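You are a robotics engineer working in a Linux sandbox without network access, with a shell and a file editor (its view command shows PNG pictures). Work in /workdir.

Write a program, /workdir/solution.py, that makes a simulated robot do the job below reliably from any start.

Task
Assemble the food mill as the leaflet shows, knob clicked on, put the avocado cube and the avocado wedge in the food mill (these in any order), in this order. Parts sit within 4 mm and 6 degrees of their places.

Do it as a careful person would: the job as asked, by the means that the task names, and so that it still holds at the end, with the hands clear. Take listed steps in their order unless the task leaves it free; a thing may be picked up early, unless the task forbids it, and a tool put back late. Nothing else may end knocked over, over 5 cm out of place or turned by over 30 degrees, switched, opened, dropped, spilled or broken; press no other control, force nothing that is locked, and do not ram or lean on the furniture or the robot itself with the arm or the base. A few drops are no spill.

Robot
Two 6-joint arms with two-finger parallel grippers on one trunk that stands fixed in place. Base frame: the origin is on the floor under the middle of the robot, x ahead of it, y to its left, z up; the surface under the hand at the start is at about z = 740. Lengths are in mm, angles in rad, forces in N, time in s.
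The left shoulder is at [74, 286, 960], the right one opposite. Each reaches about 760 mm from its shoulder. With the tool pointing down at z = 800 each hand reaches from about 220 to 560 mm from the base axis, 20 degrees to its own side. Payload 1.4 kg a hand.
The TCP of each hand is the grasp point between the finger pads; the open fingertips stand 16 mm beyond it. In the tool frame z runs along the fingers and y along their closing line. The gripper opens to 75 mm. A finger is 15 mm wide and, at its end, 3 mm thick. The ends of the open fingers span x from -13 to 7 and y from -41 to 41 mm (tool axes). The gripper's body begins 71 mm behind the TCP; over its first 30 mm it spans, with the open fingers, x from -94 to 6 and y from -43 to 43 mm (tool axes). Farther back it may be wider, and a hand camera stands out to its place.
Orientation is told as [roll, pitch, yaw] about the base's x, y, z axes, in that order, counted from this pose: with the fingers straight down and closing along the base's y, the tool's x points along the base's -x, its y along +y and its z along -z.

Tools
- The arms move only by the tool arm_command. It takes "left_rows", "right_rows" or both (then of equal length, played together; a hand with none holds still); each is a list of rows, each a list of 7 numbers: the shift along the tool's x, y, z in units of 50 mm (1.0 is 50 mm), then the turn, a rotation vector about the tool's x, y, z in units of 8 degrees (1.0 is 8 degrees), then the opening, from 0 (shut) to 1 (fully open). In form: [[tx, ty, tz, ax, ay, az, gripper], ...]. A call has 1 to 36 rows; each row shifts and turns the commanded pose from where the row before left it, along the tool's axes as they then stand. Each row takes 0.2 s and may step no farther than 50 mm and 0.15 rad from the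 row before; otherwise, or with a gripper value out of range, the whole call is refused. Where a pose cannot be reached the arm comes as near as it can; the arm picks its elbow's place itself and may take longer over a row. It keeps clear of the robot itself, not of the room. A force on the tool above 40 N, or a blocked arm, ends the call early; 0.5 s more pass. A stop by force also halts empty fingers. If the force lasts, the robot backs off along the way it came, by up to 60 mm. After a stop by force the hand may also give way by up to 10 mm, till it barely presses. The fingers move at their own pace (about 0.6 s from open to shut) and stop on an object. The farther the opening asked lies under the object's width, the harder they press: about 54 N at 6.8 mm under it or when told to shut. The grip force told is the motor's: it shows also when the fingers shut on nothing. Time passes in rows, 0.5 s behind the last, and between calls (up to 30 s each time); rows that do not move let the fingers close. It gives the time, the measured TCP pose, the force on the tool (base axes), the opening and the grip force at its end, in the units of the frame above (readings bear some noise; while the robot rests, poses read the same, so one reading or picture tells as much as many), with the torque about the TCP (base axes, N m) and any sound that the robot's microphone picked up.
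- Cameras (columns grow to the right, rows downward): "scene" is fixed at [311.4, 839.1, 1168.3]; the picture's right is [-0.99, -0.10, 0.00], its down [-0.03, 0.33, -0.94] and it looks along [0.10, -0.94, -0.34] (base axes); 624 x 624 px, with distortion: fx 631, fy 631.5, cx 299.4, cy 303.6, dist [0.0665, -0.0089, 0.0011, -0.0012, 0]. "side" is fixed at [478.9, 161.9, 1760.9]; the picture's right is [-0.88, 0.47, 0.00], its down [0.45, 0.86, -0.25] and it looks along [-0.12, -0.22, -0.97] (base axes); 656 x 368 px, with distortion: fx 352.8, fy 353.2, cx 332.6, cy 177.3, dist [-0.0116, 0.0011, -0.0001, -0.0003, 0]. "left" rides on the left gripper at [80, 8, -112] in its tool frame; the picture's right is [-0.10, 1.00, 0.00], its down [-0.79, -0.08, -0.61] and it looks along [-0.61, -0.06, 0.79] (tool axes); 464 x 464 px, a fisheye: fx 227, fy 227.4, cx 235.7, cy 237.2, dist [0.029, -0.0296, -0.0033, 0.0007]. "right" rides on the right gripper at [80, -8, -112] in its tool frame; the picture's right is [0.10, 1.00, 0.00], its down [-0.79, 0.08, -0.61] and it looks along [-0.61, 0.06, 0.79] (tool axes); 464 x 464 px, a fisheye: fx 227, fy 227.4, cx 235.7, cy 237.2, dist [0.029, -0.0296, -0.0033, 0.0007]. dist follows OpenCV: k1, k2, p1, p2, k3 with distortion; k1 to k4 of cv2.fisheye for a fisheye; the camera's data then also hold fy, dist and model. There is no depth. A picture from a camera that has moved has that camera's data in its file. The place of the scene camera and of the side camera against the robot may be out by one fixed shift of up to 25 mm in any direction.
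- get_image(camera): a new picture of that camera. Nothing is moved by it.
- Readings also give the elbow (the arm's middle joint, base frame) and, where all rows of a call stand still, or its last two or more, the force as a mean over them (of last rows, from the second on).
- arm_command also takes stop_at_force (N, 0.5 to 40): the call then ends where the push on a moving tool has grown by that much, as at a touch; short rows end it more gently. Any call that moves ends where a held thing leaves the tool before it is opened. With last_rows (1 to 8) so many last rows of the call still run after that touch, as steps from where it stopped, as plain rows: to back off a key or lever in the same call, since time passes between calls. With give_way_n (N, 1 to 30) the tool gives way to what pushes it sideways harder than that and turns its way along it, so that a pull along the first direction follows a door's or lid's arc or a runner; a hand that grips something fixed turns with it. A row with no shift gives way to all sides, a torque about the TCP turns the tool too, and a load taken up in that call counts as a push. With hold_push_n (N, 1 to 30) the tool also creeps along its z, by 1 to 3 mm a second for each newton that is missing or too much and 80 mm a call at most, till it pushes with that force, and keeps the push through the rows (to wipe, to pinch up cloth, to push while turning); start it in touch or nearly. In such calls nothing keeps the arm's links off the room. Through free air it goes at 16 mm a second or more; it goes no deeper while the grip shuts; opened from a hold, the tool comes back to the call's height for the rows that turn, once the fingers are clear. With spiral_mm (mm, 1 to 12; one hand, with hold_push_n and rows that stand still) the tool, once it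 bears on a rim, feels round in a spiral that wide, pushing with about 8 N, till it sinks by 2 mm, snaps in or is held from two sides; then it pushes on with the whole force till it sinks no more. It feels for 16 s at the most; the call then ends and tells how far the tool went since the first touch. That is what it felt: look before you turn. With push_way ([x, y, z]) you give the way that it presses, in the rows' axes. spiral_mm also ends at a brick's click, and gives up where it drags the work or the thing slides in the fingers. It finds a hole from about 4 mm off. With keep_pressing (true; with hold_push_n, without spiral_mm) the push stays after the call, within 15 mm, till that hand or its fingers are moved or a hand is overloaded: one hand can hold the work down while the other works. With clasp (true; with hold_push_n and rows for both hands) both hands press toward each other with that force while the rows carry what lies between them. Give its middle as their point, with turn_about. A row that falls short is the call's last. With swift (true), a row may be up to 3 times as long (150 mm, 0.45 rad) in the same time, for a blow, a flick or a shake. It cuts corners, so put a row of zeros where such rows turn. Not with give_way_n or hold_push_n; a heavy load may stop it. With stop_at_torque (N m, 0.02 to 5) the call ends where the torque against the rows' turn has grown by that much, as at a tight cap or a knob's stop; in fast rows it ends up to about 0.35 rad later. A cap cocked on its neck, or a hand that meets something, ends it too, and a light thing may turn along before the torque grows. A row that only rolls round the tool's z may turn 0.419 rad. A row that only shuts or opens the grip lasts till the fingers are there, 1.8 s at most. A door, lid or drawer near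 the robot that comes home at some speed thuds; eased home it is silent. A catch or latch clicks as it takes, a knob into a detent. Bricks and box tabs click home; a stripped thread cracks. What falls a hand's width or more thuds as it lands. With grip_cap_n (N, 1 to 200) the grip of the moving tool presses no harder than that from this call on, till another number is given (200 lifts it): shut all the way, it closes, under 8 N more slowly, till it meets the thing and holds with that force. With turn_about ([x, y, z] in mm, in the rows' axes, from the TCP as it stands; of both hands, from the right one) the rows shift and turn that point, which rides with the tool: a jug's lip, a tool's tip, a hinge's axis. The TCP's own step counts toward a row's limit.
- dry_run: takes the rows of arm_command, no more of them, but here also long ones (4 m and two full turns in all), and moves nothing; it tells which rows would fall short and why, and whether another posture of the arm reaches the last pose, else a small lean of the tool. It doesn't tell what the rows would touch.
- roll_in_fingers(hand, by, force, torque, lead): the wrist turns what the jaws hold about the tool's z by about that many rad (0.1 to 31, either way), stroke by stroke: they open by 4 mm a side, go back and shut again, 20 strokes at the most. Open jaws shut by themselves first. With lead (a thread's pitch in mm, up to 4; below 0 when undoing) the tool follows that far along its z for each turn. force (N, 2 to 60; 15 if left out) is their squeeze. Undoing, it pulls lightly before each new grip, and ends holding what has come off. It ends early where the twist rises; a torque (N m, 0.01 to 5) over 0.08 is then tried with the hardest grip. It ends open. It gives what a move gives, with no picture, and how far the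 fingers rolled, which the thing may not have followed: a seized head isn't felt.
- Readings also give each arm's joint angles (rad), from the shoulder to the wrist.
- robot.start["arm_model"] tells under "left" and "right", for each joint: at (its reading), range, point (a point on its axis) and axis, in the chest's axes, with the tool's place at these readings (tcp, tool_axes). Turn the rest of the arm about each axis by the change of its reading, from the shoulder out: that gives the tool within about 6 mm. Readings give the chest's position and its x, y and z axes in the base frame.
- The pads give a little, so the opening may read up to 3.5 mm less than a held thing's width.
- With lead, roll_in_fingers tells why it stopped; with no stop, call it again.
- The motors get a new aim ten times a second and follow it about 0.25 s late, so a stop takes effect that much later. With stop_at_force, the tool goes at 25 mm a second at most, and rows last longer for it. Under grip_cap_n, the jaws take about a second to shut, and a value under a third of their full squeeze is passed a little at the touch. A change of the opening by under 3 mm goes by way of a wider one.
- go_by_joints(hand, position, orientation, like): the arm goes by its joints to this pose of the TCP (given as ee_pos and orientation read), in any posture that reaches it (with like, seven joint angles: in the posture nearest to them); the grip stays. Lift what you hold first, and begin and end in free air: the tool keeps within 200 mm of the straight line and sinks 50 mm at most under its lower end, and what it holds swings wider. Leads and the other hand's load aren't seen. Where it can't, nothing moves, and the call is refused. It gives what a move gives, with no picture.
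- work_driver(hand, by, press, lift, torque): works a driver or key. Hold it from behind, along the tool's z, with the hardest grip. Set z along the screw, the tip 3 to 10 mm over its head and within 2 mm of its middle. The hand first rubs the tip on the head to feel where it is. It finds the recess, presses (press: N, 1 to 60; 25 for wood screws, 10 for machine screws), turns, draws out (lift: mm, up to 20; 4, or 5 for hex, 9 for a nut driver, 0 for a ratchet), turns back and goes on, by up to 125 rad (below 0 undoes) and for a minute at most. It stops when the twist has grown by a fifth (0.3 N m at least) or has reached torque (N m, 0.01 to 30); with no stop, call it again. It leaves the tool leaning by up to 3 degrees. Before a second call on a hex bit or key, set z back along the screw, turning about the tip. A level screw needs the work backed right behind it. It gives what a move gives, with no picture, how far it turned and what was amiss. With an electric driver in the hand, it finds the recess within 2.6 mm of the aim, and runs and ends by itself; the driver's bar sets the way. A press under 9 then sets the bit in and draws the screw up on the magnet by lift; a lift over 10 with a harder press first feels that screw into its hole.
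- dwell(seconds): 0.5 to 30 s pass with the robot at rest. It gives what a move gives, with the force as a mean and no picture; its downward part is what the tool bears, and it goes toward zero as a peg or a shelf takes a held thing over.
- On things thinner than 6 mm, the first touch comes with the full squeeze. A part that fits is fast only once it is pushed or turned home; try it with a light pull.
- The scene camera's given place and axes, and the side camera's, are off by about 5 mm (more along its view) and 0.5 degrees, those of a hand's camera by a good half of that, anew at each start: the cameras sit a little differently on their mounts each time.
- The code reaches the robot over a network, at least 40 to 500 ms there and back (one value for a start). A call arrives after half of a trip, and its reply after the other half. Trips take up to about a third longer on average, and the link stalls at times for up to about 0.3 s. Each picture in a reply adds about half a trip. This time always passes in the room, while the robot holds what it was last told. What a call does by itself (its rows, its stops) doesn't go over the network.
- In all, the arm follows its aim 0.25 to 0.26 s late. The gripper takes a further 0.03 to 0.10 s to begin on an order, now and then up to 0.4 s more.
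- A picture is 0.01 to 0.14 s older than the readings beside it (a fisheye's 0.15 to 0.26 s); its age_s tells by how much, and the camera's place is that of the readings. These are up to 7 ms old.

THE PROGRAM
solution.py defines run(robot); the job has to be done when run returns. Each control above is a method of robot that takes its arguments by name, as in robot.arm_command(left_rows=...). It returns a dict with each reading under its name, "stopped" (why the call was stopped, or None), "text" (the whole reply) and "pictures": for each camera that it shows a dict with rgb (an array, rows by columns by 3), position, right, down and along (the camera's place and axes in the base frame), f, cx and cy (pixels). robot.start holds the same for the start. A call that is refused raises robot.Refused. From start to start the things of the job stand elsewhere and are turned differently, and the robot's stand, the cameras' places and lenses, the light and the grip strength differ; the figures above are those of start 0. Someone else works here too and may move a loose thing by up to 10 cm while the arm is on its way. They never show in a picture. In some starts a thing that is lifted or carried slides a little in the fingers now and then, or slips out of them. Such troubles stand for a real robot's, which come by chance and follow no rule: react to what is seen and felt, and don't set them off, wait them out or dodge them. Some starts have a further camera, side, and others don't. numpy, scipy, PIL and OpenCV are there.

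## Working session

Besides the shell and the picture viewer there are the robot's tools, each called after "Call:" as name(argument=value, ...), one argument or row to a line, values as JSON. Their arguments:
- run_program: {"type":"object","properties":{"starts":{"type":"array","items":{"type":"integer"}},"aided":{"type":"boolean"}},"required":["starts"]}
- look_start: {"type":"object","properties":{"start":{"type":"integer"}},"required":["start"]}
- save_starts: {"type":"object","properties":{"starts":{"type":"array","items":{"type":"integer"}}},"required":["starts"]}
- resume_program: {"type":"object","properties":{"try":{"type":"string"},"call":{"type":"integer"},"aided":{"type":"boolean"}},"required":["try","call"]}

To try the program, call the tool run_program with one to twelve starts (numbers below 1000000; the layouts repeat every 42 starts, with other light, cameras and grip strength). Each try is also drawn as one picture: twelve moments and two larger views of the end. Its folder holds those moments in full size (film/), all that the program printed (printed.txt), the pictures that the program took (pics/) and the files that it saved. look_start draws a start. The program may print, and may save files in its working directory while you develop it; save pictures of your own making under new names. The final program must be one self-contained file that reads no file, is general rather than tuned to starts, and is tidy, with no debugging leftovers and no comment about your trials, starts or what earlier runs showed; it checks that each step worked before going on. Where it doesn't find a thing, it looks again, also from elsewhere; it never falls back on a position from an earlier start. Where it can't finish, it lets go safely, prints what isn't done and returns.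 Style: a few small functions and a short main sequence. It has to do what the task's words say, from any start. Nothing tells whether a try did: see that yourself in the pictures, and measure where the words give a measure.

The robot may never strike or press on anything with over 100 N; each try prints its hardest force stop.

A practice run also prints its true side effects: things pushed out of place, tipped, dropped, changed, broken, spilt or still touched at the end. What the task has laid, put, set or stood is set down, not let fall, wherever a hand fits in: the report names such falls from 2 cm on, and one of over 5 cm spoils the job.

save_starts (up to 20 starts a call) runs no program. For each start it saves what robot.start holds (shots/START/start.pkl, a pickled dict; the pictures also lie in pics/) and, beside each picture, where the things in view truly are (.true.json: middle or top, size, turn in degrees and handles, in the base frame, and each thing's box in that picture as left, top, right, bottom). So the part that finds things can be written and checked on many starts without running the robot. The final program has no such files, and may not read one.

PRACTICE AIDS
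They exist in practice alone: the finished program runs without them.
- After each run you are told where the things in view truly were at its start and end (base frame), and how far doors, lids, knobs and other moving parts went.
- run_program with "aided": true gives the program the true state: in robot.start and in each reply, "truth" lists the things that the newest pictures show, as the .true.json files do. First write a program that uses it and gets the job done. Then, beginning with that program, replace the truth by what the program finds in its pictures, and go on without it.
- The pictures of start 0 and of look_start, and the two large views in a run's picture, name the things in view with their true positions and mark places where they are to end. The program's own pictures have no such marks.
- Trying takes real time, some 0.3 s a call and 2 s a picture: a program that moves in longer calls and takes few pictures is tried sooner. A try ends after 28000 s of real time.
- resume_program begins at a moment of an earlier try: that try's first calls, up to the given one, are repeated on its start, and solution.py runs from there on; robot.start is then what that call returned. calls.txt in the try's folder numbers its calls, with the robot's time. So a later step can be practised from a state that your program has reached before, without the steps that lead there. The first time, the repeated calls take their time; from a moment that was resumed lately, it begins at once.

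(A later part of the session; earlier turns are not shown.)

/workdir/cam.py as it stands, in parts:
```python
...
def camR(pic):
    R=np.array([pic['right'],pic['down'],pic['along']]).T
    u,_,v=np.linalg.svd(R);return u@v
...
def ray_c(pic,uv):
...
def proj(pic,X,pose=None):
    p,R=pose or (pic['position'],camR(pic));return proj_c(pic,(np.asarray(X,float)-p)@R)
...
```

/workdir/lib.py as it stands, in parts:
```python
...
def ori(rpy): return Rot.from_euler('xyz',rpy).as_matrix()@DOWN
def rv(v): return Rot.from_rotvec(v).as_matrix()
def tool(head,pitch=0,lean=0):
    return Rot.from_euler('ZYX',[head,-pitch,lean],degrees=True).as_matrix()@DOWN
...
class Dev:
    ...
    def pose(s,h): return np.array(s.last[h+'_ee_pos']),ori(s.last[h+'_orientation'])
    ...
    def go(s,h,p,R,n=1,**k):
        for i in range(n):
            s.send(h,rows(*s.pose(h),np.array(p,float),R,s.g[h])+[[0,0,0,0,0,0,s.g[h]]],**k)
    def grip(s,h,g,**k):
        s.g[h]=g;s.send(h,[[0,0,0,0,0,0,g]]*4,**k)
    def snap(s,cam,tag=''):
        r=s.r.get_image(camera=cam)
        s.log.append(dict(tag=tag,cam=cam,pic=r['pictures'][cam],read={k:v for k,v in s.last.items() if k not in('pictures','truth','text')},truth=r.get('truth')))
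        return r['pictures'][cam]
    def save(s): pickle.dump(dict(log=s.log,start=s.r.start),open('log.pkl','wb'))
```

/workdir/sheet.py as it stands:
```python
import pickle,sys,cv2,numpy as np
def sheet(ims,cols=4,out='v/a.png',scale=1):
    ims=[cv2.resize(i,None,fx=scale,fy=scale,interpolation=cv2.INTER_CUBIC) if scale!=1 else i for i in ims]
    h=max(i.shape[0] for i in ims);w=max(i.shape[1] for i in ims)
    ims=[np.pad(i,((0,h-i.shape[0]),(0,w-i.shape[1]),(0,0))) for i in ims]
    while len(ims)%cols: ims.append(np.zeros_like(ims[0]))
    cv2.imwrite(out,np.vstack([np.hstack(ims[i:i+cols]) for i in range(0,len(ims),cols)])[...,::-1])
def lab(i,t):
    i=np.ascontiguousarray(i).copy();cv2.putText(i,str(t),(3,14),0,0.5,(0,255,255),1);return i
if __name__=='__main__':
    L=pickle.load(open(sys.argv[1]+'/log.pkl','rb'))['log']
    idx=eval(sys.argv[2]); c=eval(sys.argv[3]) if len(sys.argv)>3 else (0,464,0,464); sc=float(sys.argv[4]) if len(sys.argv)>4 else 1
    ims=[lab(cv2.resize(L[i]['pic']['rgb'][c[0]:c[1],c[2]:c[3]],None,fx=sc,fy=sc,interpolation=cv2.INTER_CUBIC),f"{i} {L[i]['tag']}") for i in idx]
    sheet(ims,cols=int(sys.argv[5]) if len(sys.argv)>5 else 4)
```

View /workdir/v/a.png

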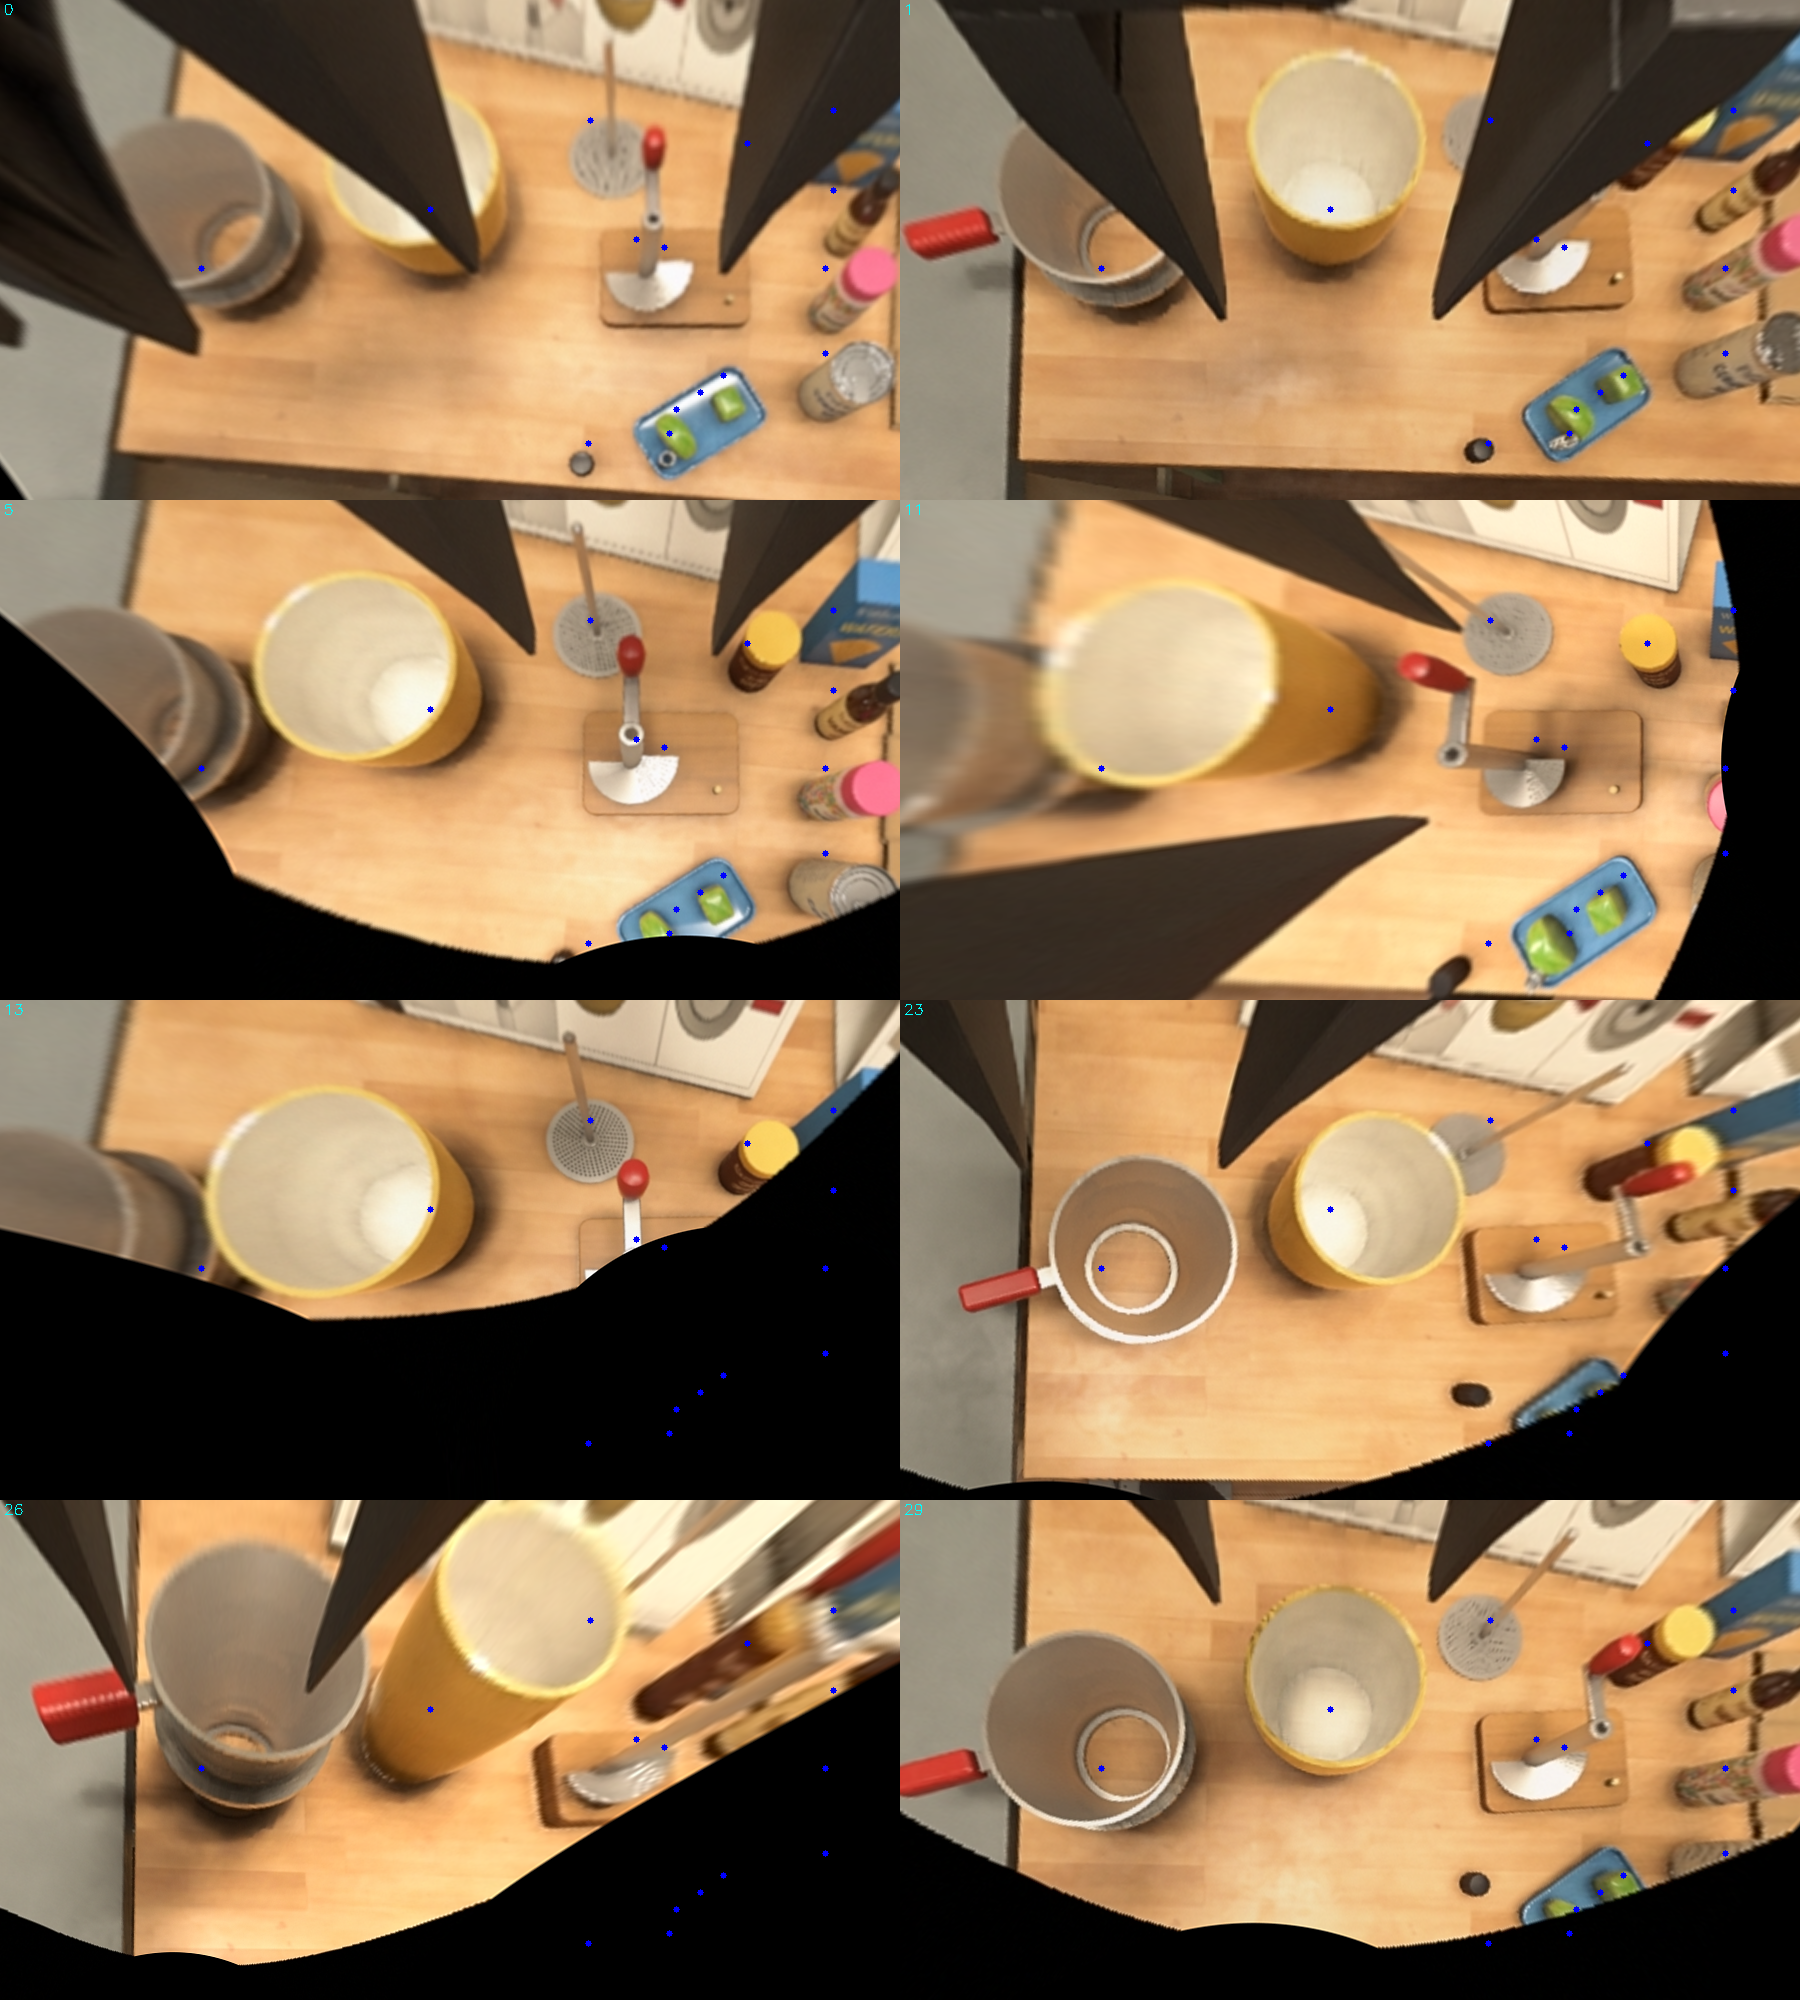

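```bash
cd /workdir; cat > ba.py <<'E'
from cam import *
from lib import ori,rv
import pickle,sys,time
from scipy.optimize import least_squares
J=(0,1,3,4,5,6)
def hand_mask(rgb):
    m=np.zeros(rgb.shape[:2],np.uint8);cv2.circle(m,(236,237),236,255,-1)
    dark=(cv2.GaussianBlur(rgb,(0,0),1).max(2)<70).astype(np.uint8)
    zone=np.zeros_like(m);cv2.fillPoly(zone,[np.array([(165,190),(305,190),(400,300),(340,400),(310,464),(150,464),(130,400),(70,300)])],1)
    m[cv2.dilate(dark&zone,np.ones((9,9),np.uint8))>0]=0
    cv2.fillPoly(m,[np.array([(75,300),(400,295),(340,410),(310,464),(150,464),(130,410)])],0)
    return m
sift=cv2.SIFT_create(contrastThreshold=0.012,edgeThreshold=8,enable_precise_upscale=True)
def feats(pic):
    g=cv2.cvtColor(pic['rgb'],cv2.COLOR_RGB2GRAY)
    k,d=sift.detectAndCompute(g,hand_mask(pic['rgb']) if pic['model']=='fisheye' else None)
    keep=[i for i,a in enumerate(k) if a.size<9]
    uv=np.array([k[i].pt for i in keep]);d=d[keep];d=np.sqrt(d/d.sum(1,keepdims=True))
    return uv,ray_c(pic,uv),d
def chain(m,q):
    R=np.eye(3);t=np.array([0,0,960.]);ax=[];pt=[]
    for i,qi in zip(J,q):
        a=np.array(m['axis'][i]);a=a/np.linalg.norm(a);p=np.array(m['point'][i]);Q=rv(a*(qi-m['at'][i]))
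        ax.append(R@a);pt.append(R@p+t)
        t=t+R@(p-Q@p);R=R@Q
    return np.array(ax),np.array(pt)
def match(F,poses,tol=0.12,maxd=330):
    out=[]
    for i in range(len(F)):
        for j in range(i):
            if np.linalg.norm(poses[i][0]-poses[j][0])>maxd: continue
            S=F[i][2]@F[j][2].T
            a=F[i][1]@poses[i][1].T;b=F[j][1]@poses[j][1].T;t=poses[j][0]-poses[i][0]
            best=S.argmax(1);ii=np.arange(len(S));s1=S[ii,best];mut=S.argmax(0)[best]==ii
            S[ii,best]=0;s2=S.max(1)
            ok=mut&(np.sqrt(np.maximum(2-2*s1,0))<0.75*np.sqrt(2-2*s2))
            if np.linalg.norm(t)>15:
                n=np.cross(t,a);n/=np.linalg.norm(n,axis=1,keepdims=True)
                ok&=np.abs((n*b[best]).sum(1))<tol
            else: ok&=(a*b[best]).sum(1)>0.98
            out+=[(i,x,j,best[x]) for x in ii[ok]]
    return np.array(out)
def tracks(M,F):
    from scipy.sparse import coo_matrix
    from scipy.sparse.csgraph import connected_components
    off=np.cumsum([0]+[len(f[0]) for f in F]);n=off[-1]
    a=off[M[:,0]]+M[:,1];b=off[M[:,2]]+M[:,3]
    _,lab=connected_components(coo_matrix((np.ones(len(a)),(a,b)),(n,n)),directed=False)
    o=np.unique(np.r_[a,b]);cam=np.searchsorted(off,o,'right')-1
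    _,tr=np.unique(lab[o],return_inverse=True)
    return cam,tr,np.vstack([f[1] for f in F])[o]
def resid(P,R,cam,tr,ray,w=None):
    d=np.einsum('nij,nj->ni',R[cam],ray);c=P[cam];n=tr.max()+1
    A=np.eye(3)-d[:,:,None]*d[:,None,:];w=np.ones(len(d)) if w is None else w
    ww=w
    for it in range(2):
        AA=np.stack([np.bincount(tr,A.reshape(-1,9)[:,k]*ww,n) for k in range(9)],1).reshape(n,3,3)+1e-9*np.eye(3)
        Ac=np.einsum('nij,nj->ni',A,c);bb=np.stack([np.bincount(tr,Ac[:,k]*ww,n) for k in range(3)],1)
        X=np.linalg.solve(AA,bb[...,None])[...,0]
        v=X[tr]-c;r=np.linalg.norm(v,axis=1);ww=w*(300/np.maximum(r,60))**2
    return (v/r[:,None]-d)*227,X
E
cat > t1.py <<'E'
from ba import *
D=pickle.load(open(sys.argv[1]+'/log.pkl','rb'));L=[l for l in D['log'] if l['cam'] in('left','right') and l['tag'][0]!='g'];AM=D['start']['arm_model']
t=time.time();F=[feats(l['pic']) for l in L];print([len(f[0]) for f in F],time.time()-t)
P0=np.array([l['pic']['position'] for l in L]);R0=np.array([camR(l['pic']) for l in L])
M=match(F,list(zip(P0,R0)));print(len(M),time.time()-t)
CH=[chain(AM[l['cam']],np.array(l['read'][l['cam']+'_joint angles'])[list(J)]) for l in L]
pickle.dump((L,F,P0,R0,M,CH),open('/tmp/ba.pkl','wb'))
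E
python3 t1.py runs/005_start2
cat > t2.py <<'E'
from ba import *
np.set_printoptions(precision=2,suppress=True,linewidth=200)
L,F,P0,R0,M,CH=pickle.load(open('/tmp/ba.pkl','rb'))
AX=np.array([c[0] for c in CH]);PT=np.array([c[1] for c in CH]);H=np.array([l['cam']=='right' for l in L]).astype(int)
TCP=np.array([l['read'][l['cam']+'_ee_pos'] for l in L])
def apply(dq,mount):
    R=R0@Rot.from_rotvec(mount[:,3:]).as_matrix();P=P0+np.einsum('nij,nj->ni',R0,mount[:,:3])
    for j in range(5,-1,-1):
        Q=Rot.from_rotvec(AX[:,j]*dq[:,j:j+1]).as_matrix();P=PT[:,j]+np.einsum('nij,nj->ni',Q,P-PT[:,j]);R=Q@R
    return P,R
def model(x):
    x=x.reshape(2,-1)[H]
    return apply(np.radians(x[:,:6]),np.c_[x[:,6:9],np.radians(x[:,9:12])])
sig=np.tile([3]*6+[2]*3+[.3]*3,2)
ra=np.array([F[i][1][a] for i,a,j,b in M]);rb=np.array([F[j][1][b] for i,a,j,b in M])
def epi(P,R):
    a=np.einsum('nij,nj->ni',R[M[:,0]],ra);b=np.einsum('nij,nj->ni',R[M[:,2]],rb);t=P[M[:,2]]-P[M[:,0]]
    na=np.cross(t,a);nb=np.cross(t,b)
    return (na*b).sum(1)/np.sqrt((na**2).sum(1)+(nb**2).sum(1)+1)*227
x=np.zeros(24)
for sc in (5,2,.7):
    x=least_squares(lambda x:np.r_[epi(*model(x)),x/sig],x,loss='cauchy',f_scale=sc).x
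    e=np.abs(epi(*model(x)));print(np.median(e),(e<1).mean());print(x.reshape(2,-1))
cam,tr,ray=tracks(M[e<2],F)
def robust(fun,x,sig,its=4):
    w=np.ones(len(cam))
    for k in range(3):
        r=np.linalg.norm(resid(*fun(x),cam,tr,ray,w)[0],axis=1);w=1/(1+(r/1.5)**2)**2
    for it in range(its):
      for k in range(3):
        f=lambda x:np.r_[(resid(*fun(x),cam,tr,ray,w)[0]*np.sqrt(w)[:,None]).ravel()/0.3,x/sig]
        f0=f(x);Jm=np.array([(f(x+1e-3*e)-f0)/1e-3 for e in np.eye(len(x))]).T
        x=x-np.linalg.solve(Jm.T@Jm,Jm.T@f0)
        r=np.linalg.norm(resid(*fun(x),cam,tr,ray,w)[0],axis=1);w=1/(1+(r/.8)**2)**2
    print('median',np.median(r),'n',len(r),(r<1).mean())
    return x,np.sqrt(np.diag(np.linalg.inv(Jm.T@Jm)))
x,s=robust(model,x,sig,2);print(x.reshape(2,-1));print(s.reshape(2,-1))
def model2(y):
    x=y[:24].reshape(2,-1)[H]
    return apply(np.radians(x[:,:6]+y[24:].reshape(-1,6)),np.c_[x[:,6:9],np.radians(x[:,9:12])])
y,s=robust(model2,np.r_[x,np.zeros(6*len(L))],np.r_[sig,np.full(6*len(L),.7)],2)
print(y[:24].reshape(2,-1))
for l,d,h in zip(L,y[24:].reshape(-1,6),H): print(l['cam'][0],l['tag'][:5].ljust(5),d+y[:24].reshape(2,-1)[h,:6],np.array(l['read'][l['cam']+'_joint angles'])[list(J)])
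P,R=model2(y);X=resid(P,R,cam,tr,ray)[1]
print(np.histogram(X[:,2],np.arange(720,770,2.5)))
pickle.dump((P,R),open('/tmp/poses.pkl','wb'))
E
time python3 t2.py
```

```text
[861, 566, 696, 683, 721, 1044, 875, 823, 664, 927, 762, 849, 630, 523, 501, 634, 655, 491, 520, 744, 581, 424, 415, 625, 589, 632, 639, 607, 668] 3.312392473220825
8204 3.900906562805176
0.3990916684764705 0.8059483178937104
[[-1.07  2.57 -1.04 -2.27 -2.26  0.59  3.89  4.57 -4.99 -0.53  0.19 -0.22]
 [ 0.88  1.   -0.42 -2.63  1.96 -4.   -1.41  2.49  2.11 -0.29 -0.1  -0.16]]
0.37379643837546317 0.8271574841540712
[[-1.19  1.83 -0.63 -2.05 -2.27  0.67  3.06  3.32 -3.55 -0.71  0.18 -0.03]
 [ 0.9   0.8  -0.4  -2.64  1.96 -4.04 -1.13  2.26  2.01 -0.35 -0.12 -0.16]]
0.34455798911397517 0.8367869332033154
[[-1.42  0.82  0.26 -2.12 -2.34  0.55  2.99  1.7  -3.26 -0.75  0.39  0.03]
 [ 1.1   0.68 -0.36 -2.64  1.94 -4.09 -0.8   2.01  1.9  -0.39 -0.15 -0.14]]
median 0.2627144608584861 n 6379 0.8825834770340178
[[-1.47  0.55  0.51 -2.17 -2.36  0.63  3.75  2.15 -3.35 -0.73  0.36  0.16]
 [ 1.09  0.59 -0.28 -2.68  1.93 -3.89 -0.94  2.22  2.01 -0.4  -0.03 -0.35]]
[[0.02 0.01 0.05 0.04 0.   0.28 0.63 0.22 0.24 0.02 0.17 0.22]
 [0.03 0.02 0.03 0.02 0.01 0.28 0.6  0.11 0.08 0.01 0.17 0.22]]
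median 0.15795289206670599 n 6379 0.9274180906098135
[[-1.28  0.49  1.11 -2.86 -2.44  0.78  1.46  1.27  0.59 -0.1   0.06 -0.05]
 [ 0.9   0.42  0.42 -3.    2.06 -4.22 -0.36  1.74  3.21  0.02 -0.11 -0.12]]
r start [ 0.82  0.28  0.32 -2.98  2.13 -4.3 ] [0.45 0.12 1.51 1.51 1.57 0.44]
l start [-1.23  0.33  1.13 -2.8  -2.02  0.7 ] [0.79 0.33 1.44 1.37 1.57 0.78]
r paddl [ 0.94  0.45  0.6  -3.22  2.17 -4.31] [0.25 0.79 0.95 1.39 1.57 0.25]
r paddl [ 0.72  0.51  0.32 -3.07  2.14 -4.35] [0.29 0.54 1.5  1.1  1.57 0.29]
r paddl [ 1.01  0.34  0.45 -3.02  2.01 -4.16] [ 0.15  0.24  1.91  0.7   1.36 -0.6 ]
r paddl [ 0.68  0.42  0.38 -2.77  2.09 -4.3 ] [0.48 0.43 1.64 0.96 1.9  1.25]
r paddl [ 1.05  0.18  0.45 -2.82  2.05 -4.28] [ 0.47  0.1   2.62 -0.3   1.9   0.34]
r paddl [ 0.98  0.32  0.34 -2.84  2.1  -4.31] [0.34 0.2  1.96 0.64 1.68 0.32]
r paddl [ 1.14  0.39  0.6  -3.1   1.97 -3.88] [ 0.09  0.5   1.51  1.03  1.23 -1.29]
r paddl [ 0.66  0.45  0.52 -2.85  2.15 -4.36] [0.38 0.67 1.21 1.23 1.74 1.42]
r disc  [ 0.99  0.5   0.42 -2.87  2.08 -4.19] [ 0.33  0.78  1.07  0.86  1.57 -0.02]
r disc  [ 0.92  0.57  0.32 -2.79  2.03 -4.22] [ 0.31  0.75  1.26  0.53  1.55 -0.03]
r knob  [ 0.78  0.36  0.33 -3.04  2.2  -4.24] [0.59 0.16 2.1  0.87 1.57 0.59]
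r knob  [ 1.06  0.47  0.32 -3.16  2.23 -4.2 ] [0.59 0.33 2.23 0.59 1.57 0.6 ]
r knob  [ 0.96  0.46  0.38 -3.37  1.87 -4.07] [ 0.74  0.35  2.2   0.59  1.57 -0.31]
r knob  [ 0.73  0.3   0.39 -3.03  1.84 -4.38] [0.77 0.02 2.55 0.24 1.87 0.72]
r sprin [ 0.85  0.38  0.35 -3.2   2.12 -4.28] [0.31 0.06 2.19 0.89 1.57 0.3 ]
r sprin [ 0.82  0.51  0.31 -3.22  2.11 -4.28] [0.31 0.23 2.34 0.58 1.57 0.31]
r sprin [ 0.88  0.42  0.33 -3.22  1.8  -4.17] [ 0.48  0.21  2.36  0.56  1.57 -0.57]
r sprin [ 0.83  0.24  0.38 -3.    2.   -4.26] [ 0.43 -0.19  2.68  0.25  1.75  0.4 ]
l hoppe [-1.21  0.42  1.02 -2.82 -2.36  0.6 ] [0.12 0.59 1.16 1.39 1.57 0.12]
l hoppe [-1.19  0.58  0.94 -2.87 -2.4   0.61] [0.12 0.62 1.43 1.09 1.57 0.12]
l hoppe [-1.15  0.56  1.1  -3.21 -2.75  1.02] [ 0.21  0.68  1.33  1.13  1.57 -0.84]
l hoppe [-1.69  0.52  1.14 -2.82 -2.89  0.43] [ 0.21 -0.06  2.45  0.23  1.67  0.18]
l hoppe [-1.16  0.13  1.38 -2.88 -2.24  0.97] [ 0.27 -0.18  2.81 -0.2   1.75  0.2 ]
l hoppe [-1.27  0.46  0.96 -2.89 -2.62  0.87] [-0.14  0.03  2.25  0.49  1.19 -0.77]
l basin [-1.24  0.29  1.26 -2.71 -2.23  0.87] [0.56 0.82 0.75 1.42 1.67 0.56]
l basin [-1.4   0.97  1.33 -2.82 -2.68  0.92] [0.57 1.22 0.29 1.45 1.6  0.11]
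l basin [-1.3   0.66  0.86 -2.89 -2.31  0.82] [0.59 0.33 2.03 0.17 1.6  0.06]
(array([ 6, 11, 23, 18, 57, 49, 37, 41, 51, 46, 34, 40, 21, 29, 21, 26, 26, 20, 18]), array([720. , 722.5, 725. , 727.5, 730. , 732.5, 735. , 737.5, 740. , 742.5, 745. , 747.5, 750. , 752.5, 755. , 757.5, 760. , 762.5, 765. , 767.5]))
real	0m6.036s
user	0m7.535s
sys	0m0.488s
```

```bash
cd /workdir; cat > solution.py <<'E'
import sys; sys.path.insert(0,'/workdir')
from lib import *
def run(robot):
    d=Dev(robot)
    T={t['name']:np.array(t.get('centre',t.get('top'))) for t in robot.start['truth']}
    def shot(h,p,hd,pt,tag,lean=0):
        d.go(h,p,tool(hd,pt,lean),2); e=np.round(d.pose(h)[0]-p,1)
        if abs(e).max()>4: print(tag,p,e)
        d.snap(h,tag)
    d.go('right',[330,-250,980],tool(0))
    for p,hd,pt in (([330,300,980],0,0),([450,330,960],30,15),([420,200,960],-40,10),([330,130,950],20,0),([500,250,930],-20,30),([380,150,930],-70,20)): shot('left',p,hd,pt,'cal')
    d.go('left',[330,330,980],tool(0))
    for p,hd,pt in (([330,-300,980],0,0),([450,-330,960],-30,15),([420,-200,960],40,10),([330,-130,950],-20,0),([500,-250,930],20,30),([380,-150,930],70,20)): shot('right',p,hd,pt,'cal')
    P=T['crank paddle']
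    for off,hd,pt in (([40,0,90],0,0),([0,0,70],30,0),([-30,-30,70],45,25),([0,-20,70],90,25),([20,30,70],-50,15),([50,60,70],30,10)):
        shot('right',P+off,hd,pt,'paddle')
    d.go('right',[400,-100,930],tool(0))
    P=T['lock knob']
    for off,hd,pt in (([40,0,50],0,0),([0,0,35],0,20),([0,0,35],60,25)):
        shot('right',P+off,hd,pt,'knob')
    P=T['coil spring']
    for off,hd,pt in (([0,0,120],30,10),([30,0,50],30,10),([0,0,35],30,25),([0,0,30],60,25)):
        shot('right',P+off,hd,pt,'spring')
    P=T['sieve disc']
    for off,hd,pt in (([-40,-20,120],30,30),([0,0,85],30,35),([-40,-20,50],30,45),([-20,-10,30],30,55)):
        shot('right',P+off,hd,pt,'disc')
    d.go('right',[400,-100,960],tool(30,20))
    d.go('right',[400,-20,950],tool(0,0),2)
    d.go('left',[400,130,950],tool(-70,40),2)
    for hd in (0,45,90,-45):
        for g in (1,0.3):
            d.go('right',[400,-20,960],tool(hd,0),2); d.grip('right',g); d.snap('left','grip'); d.snap('scene','grip'); d.snap('right','grip')
    d.save()
E
```

```text
(no output)
```

Call:
run_program(
  starts=[4],
  aided=true,
)

```text
start 4: the program ran to its end; ended at 145 s after 143 calls; force stops 1, the hardest at 41 N; side effects: none; picture: runs/006_start4/film.png
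truly, at the start (base frame, mm): yellow pudding basin middle [556.0, 130.0, 776.0], turned -179.0 degrees; mill hopper middle [496.0, 347.0, 774.0], turned 97.0 degrees; sieve disc middle [583.0, -14.0, 793.0], turned -82.0 degrees; crank paddle middle [343.0, -10.0, 767.0], turned 33.0 degrees; coil spring middle [492.0, -166.0, 750.0], turned -147.0 degrees; lock knob middle [470.0, 14.0, 761.0], turned 36.0 degrees; avocado cube middle [361.0, 131.0, 756.0], turned -172.0 degrees; food mill top [500.0, 310.0, 765.0], turned 7.0 degrees; avocado wedge middle [305.0, 117.0, 756.0], turned -160.0 degrees; blue tasting dish middle [333.0, 124.0, 744.0], turned -166.0 degrees; condensed milk tin middle [347.0, -275.0, 773.0], turned -90.0 degrees; oak peg board middle [461.0, -58.0, 757.0], turned -95.0 degrees; sprinkles jar middle [432.0, -275.0, 777.0], turned -90.0 degrees; vanilla bottle middle [510.0, -283.0, 781.0], turned -90.0 degrees; chocolate tub middle [557.0, -197.0, 767.0], turned -90.0 degrees; brown carton left bottom flap middle [360.0, -415.0, 748.0], turned to 0.0 degrees (shut 90.0, open 0.0)
truly, at the end (base frame, mm): yellow pudding basin middle [556.0, 130.0, 776.0], turned -179.0 degrees; mill hopper middle [496.0, 347.0, 774.0], turned 97.0 degrees; sieve disc middle [583.0, -14.0, 793.0], turned -82.0 degrees; crank paddle middle [343.0, -10.0, 767.0], turned 33.0 degrees; coil spring middle [492.0, -166.0, 750.0], turned -147.0 degrees; lock knob middle [470.0, 14.0, 761.0], turned 36.0 degrees; avocado cube middle [361.0, 131.0, 756.0], turned -172.0 degrees; food mill top [500.0, 310.0, 765.0], turned 7.0 degrees; avocado wedge middle [305.0, 117.0, 756.0], turned -160.0 degrees; blue tasting dish middle [333.0, 124.0, 744.0], turned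 -166.0 degrees; oak peg board middle [461.0, -58.0, 757.0], turned -95.0 degrees; chocolate tub middle [564.0, -195.0, 767.0], turned -90.0 degrees; sprinkles jar middle [432.0, -275.0, 777.0], turned -90.0 degrees; condensed milk tin middle [347.0, -275.0, 773.0], turned -90.0 degrees; vanilla bottle middle [510.0, -283.0, 781.0], turned -90.0 degrees; wafer box middle [590.0, -283.0, 780.0], turned -90.0 degrees
truly, parts that move: brown carton left bottom flap turns from 90 (shut) to 0 (open) degrees: 0 at the start, 0 to 0 on the way, 0 at the end; brown carton front bottom flap turns from 90 (shut) to 0 (open) degrees: 0 at the start, 0 to 0 on the way, 0 at the end; brown carton left wall turns from 90 (shut) to 0 (open) degrees: 2 at the start, 2 to 2 on the way, 2 at the end; brown carton left top flap turns from 90 (shut) to 0 (open) degrees: 0 at the start, 0 to 0 on the way, 0 at the end
knob [510.  14. 811.] [-25.3 -41.1  47.6]
knob [470.  14. 796.] [2.5 5.5 9.4]
spring [ 522. -166.  800.] [ 0.2  1.6 12.2]
spring [ 492. -166.  785.] [24.   1.2 23.6]
STOP stopped in row 2 (right hand): the force on the tool passed its limit at 41 N (the readings are from after the stop); the commanded pose is now the measured one
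spring [ 492. -166.  780.] [ 13.5 -12.9  31.2]
```

```bash
cd /workdir; python3 -c "
from sheet import *
L=pickle.load(open('runs/006_start4/log.pkl','rb'))['log']
print([(i,l['tag'],l['cam'][0]) for i,l in enumerate(L)])
def cr(i,x,y,r,g=1):
    im=L[i]['pic']['rgb'];im=np.pad(im,((200,200),(200,200),(0,0)))[y-r+200:y+r+200,x-r+200:x+r+200]
    im=(255*(im/255.)**g).astype(np.uint8)
    return lab(cv2.resize(im,(464,464),interpolation=cv2.INTER_CUBIC),i)
sheet([cr(i,232,150,130) for i in (12,13,14,15,16,17,19,20,25,26,27,28)],4)
sheet([cr(i,232,260,200,.5) for i in (29,31,35,41)]+[cr(i,312,250,250,.5) for i in (30,36,42,48)],4,'v/b.png')
"
```

```text
[(0, 'cal', 'l'), (1, 'cal', 'l'), (2, 'cal', 'l'), (3, 'cal', 'l'), (4, 'cal', 'l'), (5, 'cal', 'l'), (6, 'cal', 'r'), (7, 'cal', 'r'), (8, 'cal', 'r'), (9, 'cal', 'r'), (10, 'cal', 'r'), (11, 'cal', 'r'), (12, 'paddle', 'r'), (13, 'paddle', 'r'), (14, 'paddle', 'r'), (15, 'paddle', 'r'), (16, 'paddle', 'r'), (17, 'paddle', 'r'), (18, 'knob', 'r'), (19, 'knob', 'r'), (20, 'knob', 'r'), (21, 'spring', 'r'), (22, 'spring', 'r'), (23, 'spring', 'r'), (24, 'spring', 'r'), (25, 'disc', 'r'), (26, 'disc', 'r'), (27, 'disc', 'r'), (28, 'disc', 'r'), (29, 'grip', 'l'), (30, 'grip', 's'), (31, 'grip', 'r'), (32, 'grip', 'l'), (33, 'grip', 's'), (34, 'grip', 'r'), (35, 'grip', 'l'), (36, 'grip', 's'), (37, 'grip', 'r'), (38, 'grip', 'l'), (39, 'grip', 's'), (40, 'grip', 'r'), (41, 'grip', 'l'), (42, 'grip', 's'), (43, 'grip', 'r'), (44, 'grip', 'l'), (45, 'grip', 's'), (46, 'grip', 'r'), (47, 'grip', 'l'), (48, 'grip', 's'), (49, 'grip', 'r'), (50, 'grip', 'l'), (51, 'grip', 's'), (52, 'grip', 'r')]
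```

View /workdir/v/a.png

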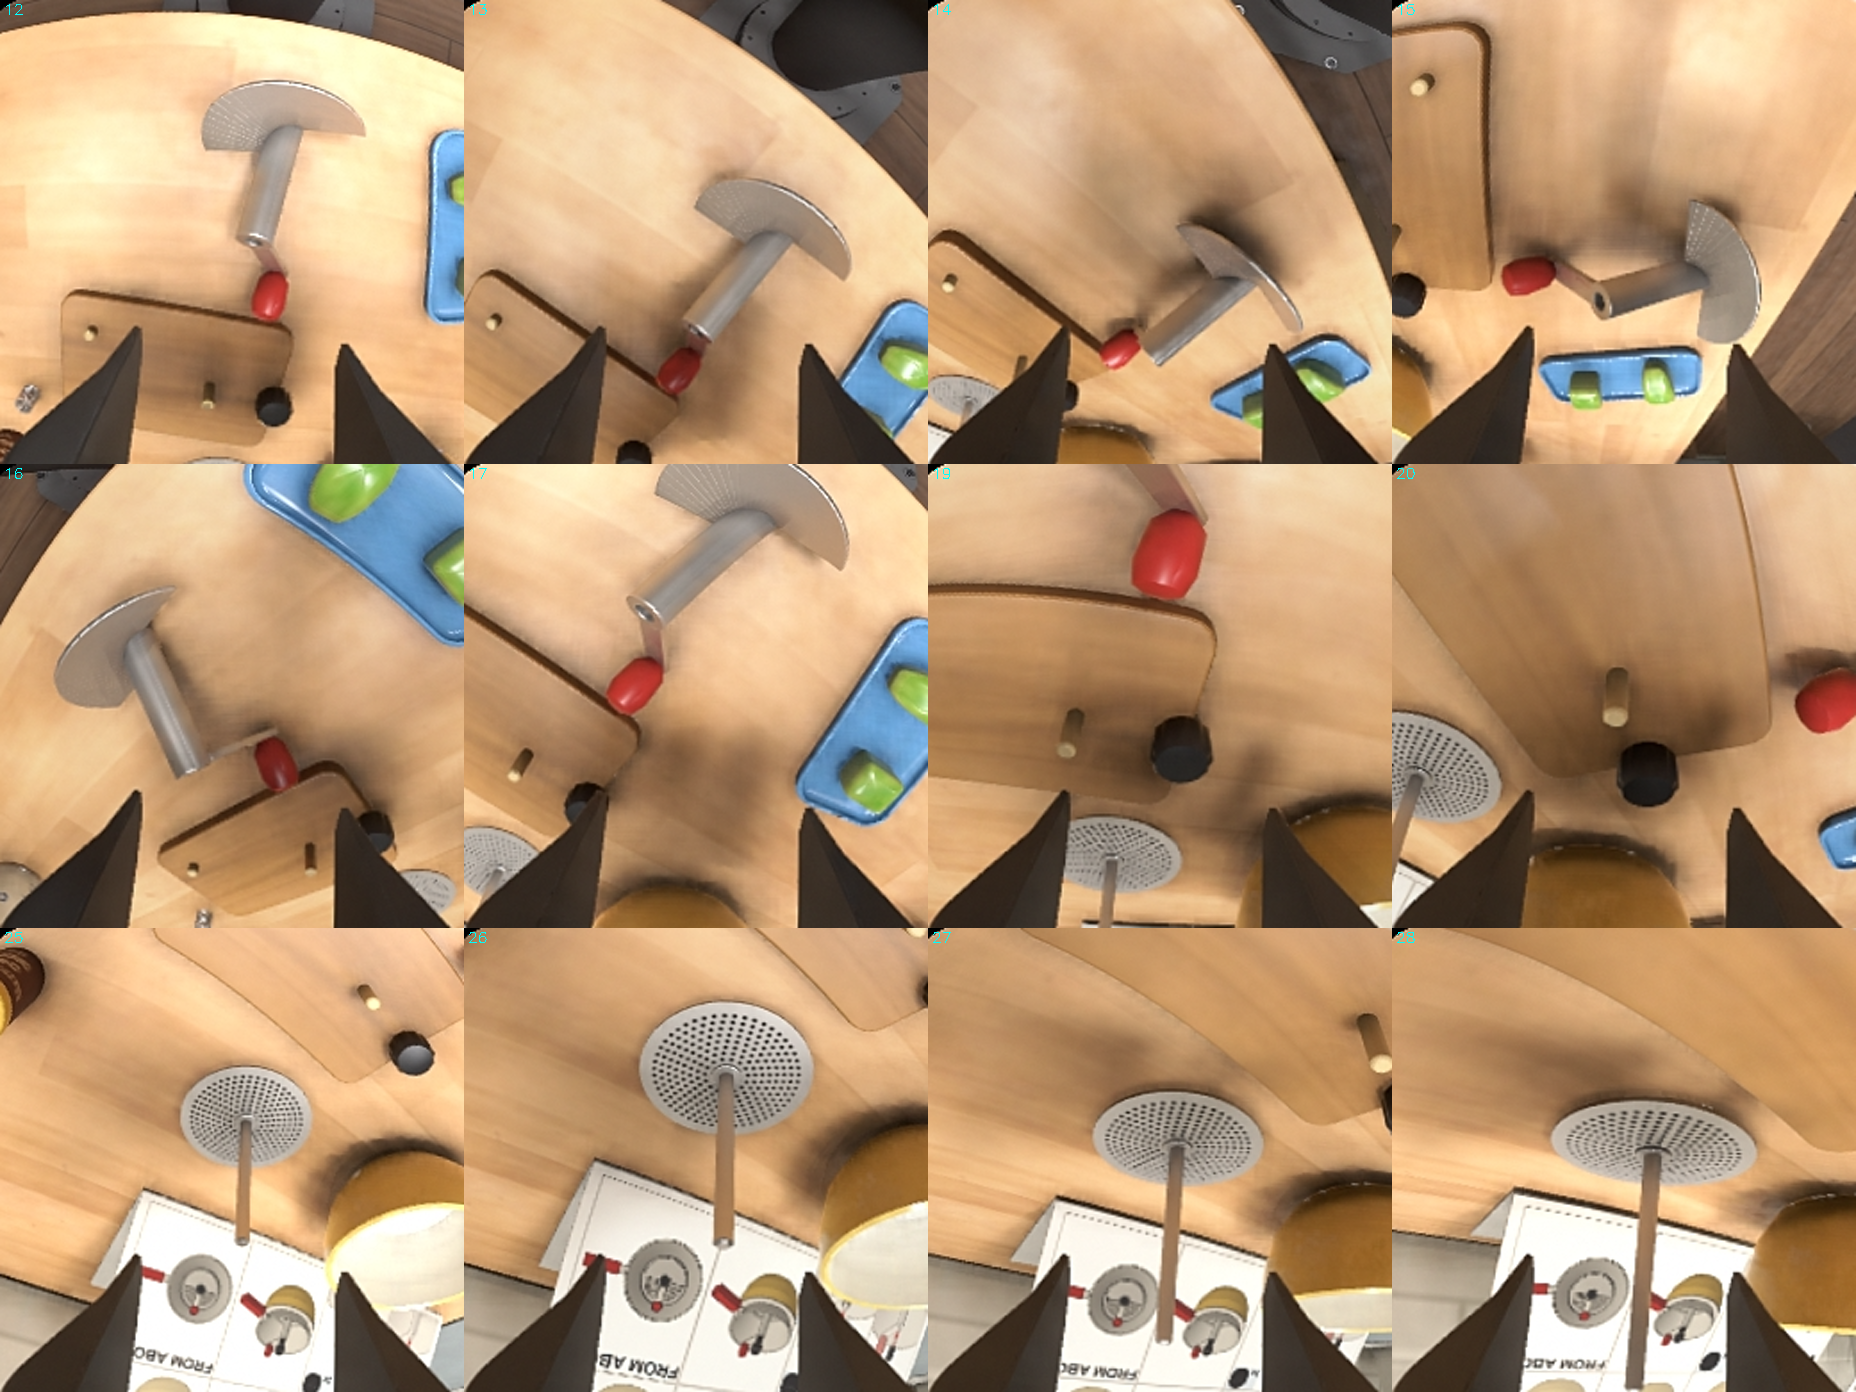

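View /workdir/v/b.png

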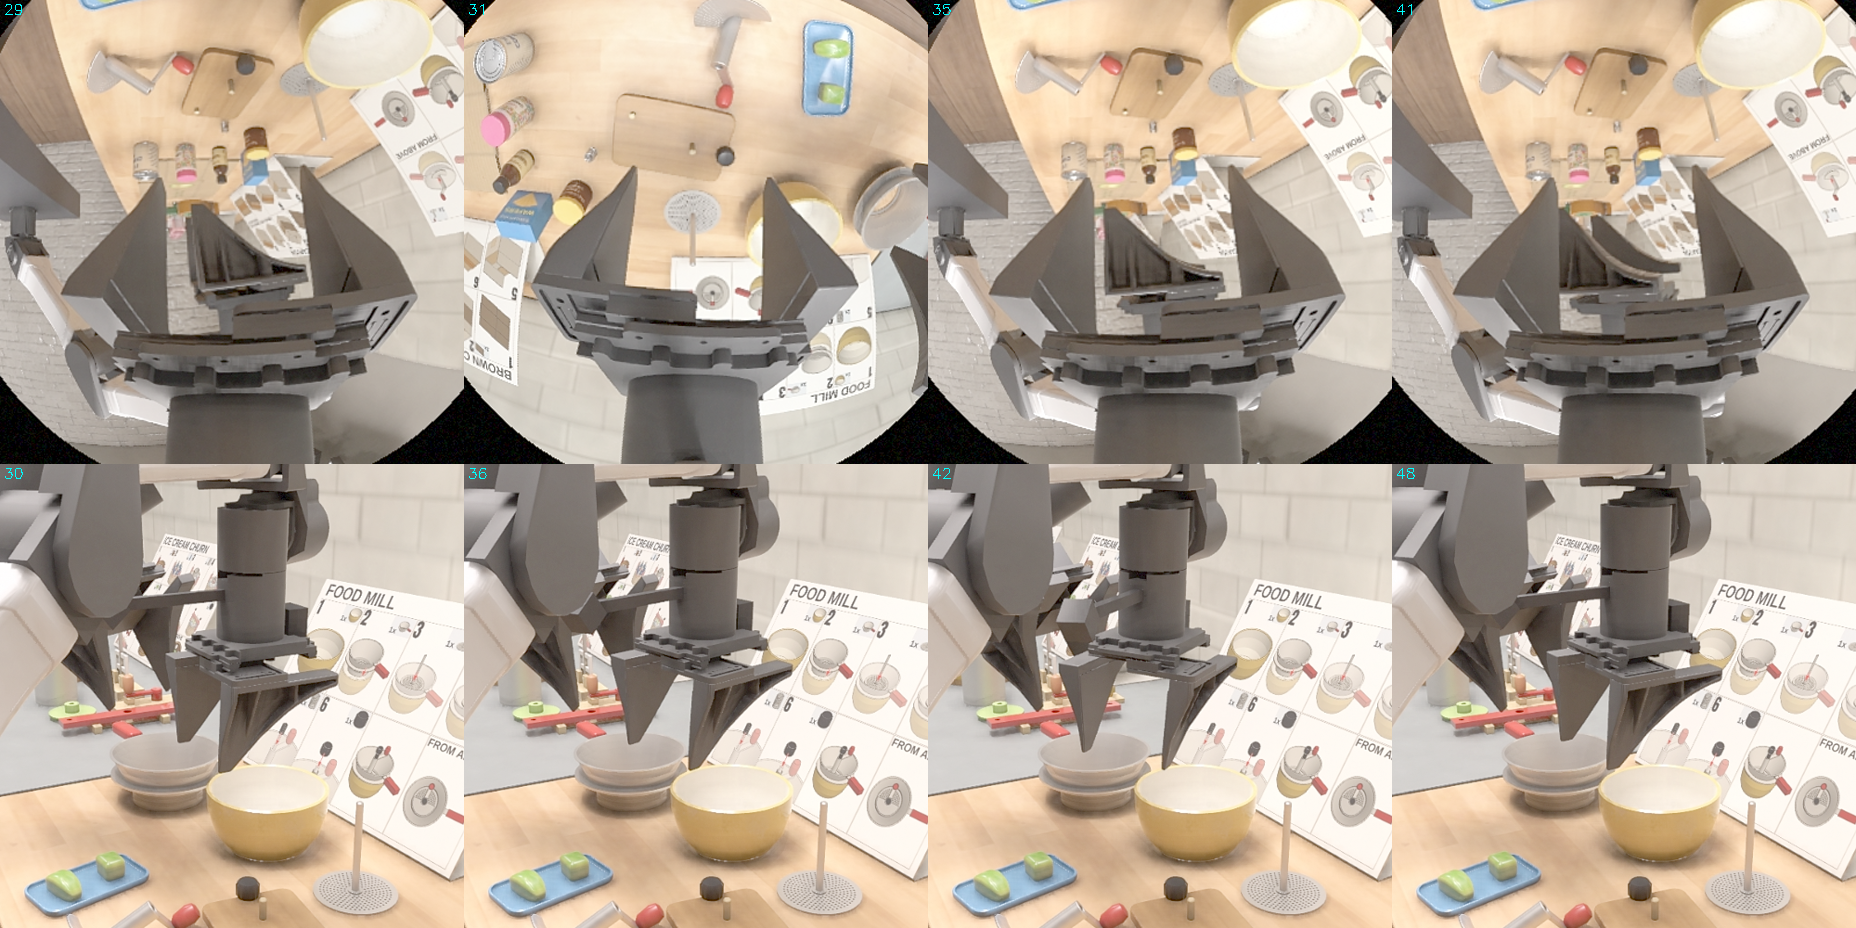

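```bash
cd /workdir; python3 -c "
from sheet import *
from cam import *
from lib import *
L=pickle.load(open('runs/006_start4/log.pkl','rb'))['log']
L2=pickle.load(open('runs/005_start2/log.pkl','rb'))['log']
def one(l,x0,x1,y0,y1,s,g=.5):
    im=l['pic']['rgb'][y0:y1,x0:x1];im=(255*(im/255.)**g).astype(np.uint8)
    im=cv2.resize(im,None,fx=s,fy=s,interpolation=cv2.INTER_CUBIC)
    h=l['cam'];p=np.array(l['read'][h+'_ee_pos']);R=ori(l['read'][h+'_orientation']);w=l['read'][h+'_width']/2
    for sg in (-1,1):
      for X in ([0,sg*w,0],[7,sg*w,16],[-8,sg*w,16],[7,sg*w,0],[7,sg*w,-20],[7,sg*w,-40],[7,sg*w,-60]):
        u=(proj(l['pic'],p+R@X)-[x0-.5,y0-.5])*s
        cv2.circle(im,tuple(int(a) for a in u),2,(255,0,0) if X[0] else (0,255,0),-1)
    return im
sheet([one(l,140,330,170,310,5) for l in (L[12],L[0],L[34],L2[3])],2)
"
```

```text
(no output)
```

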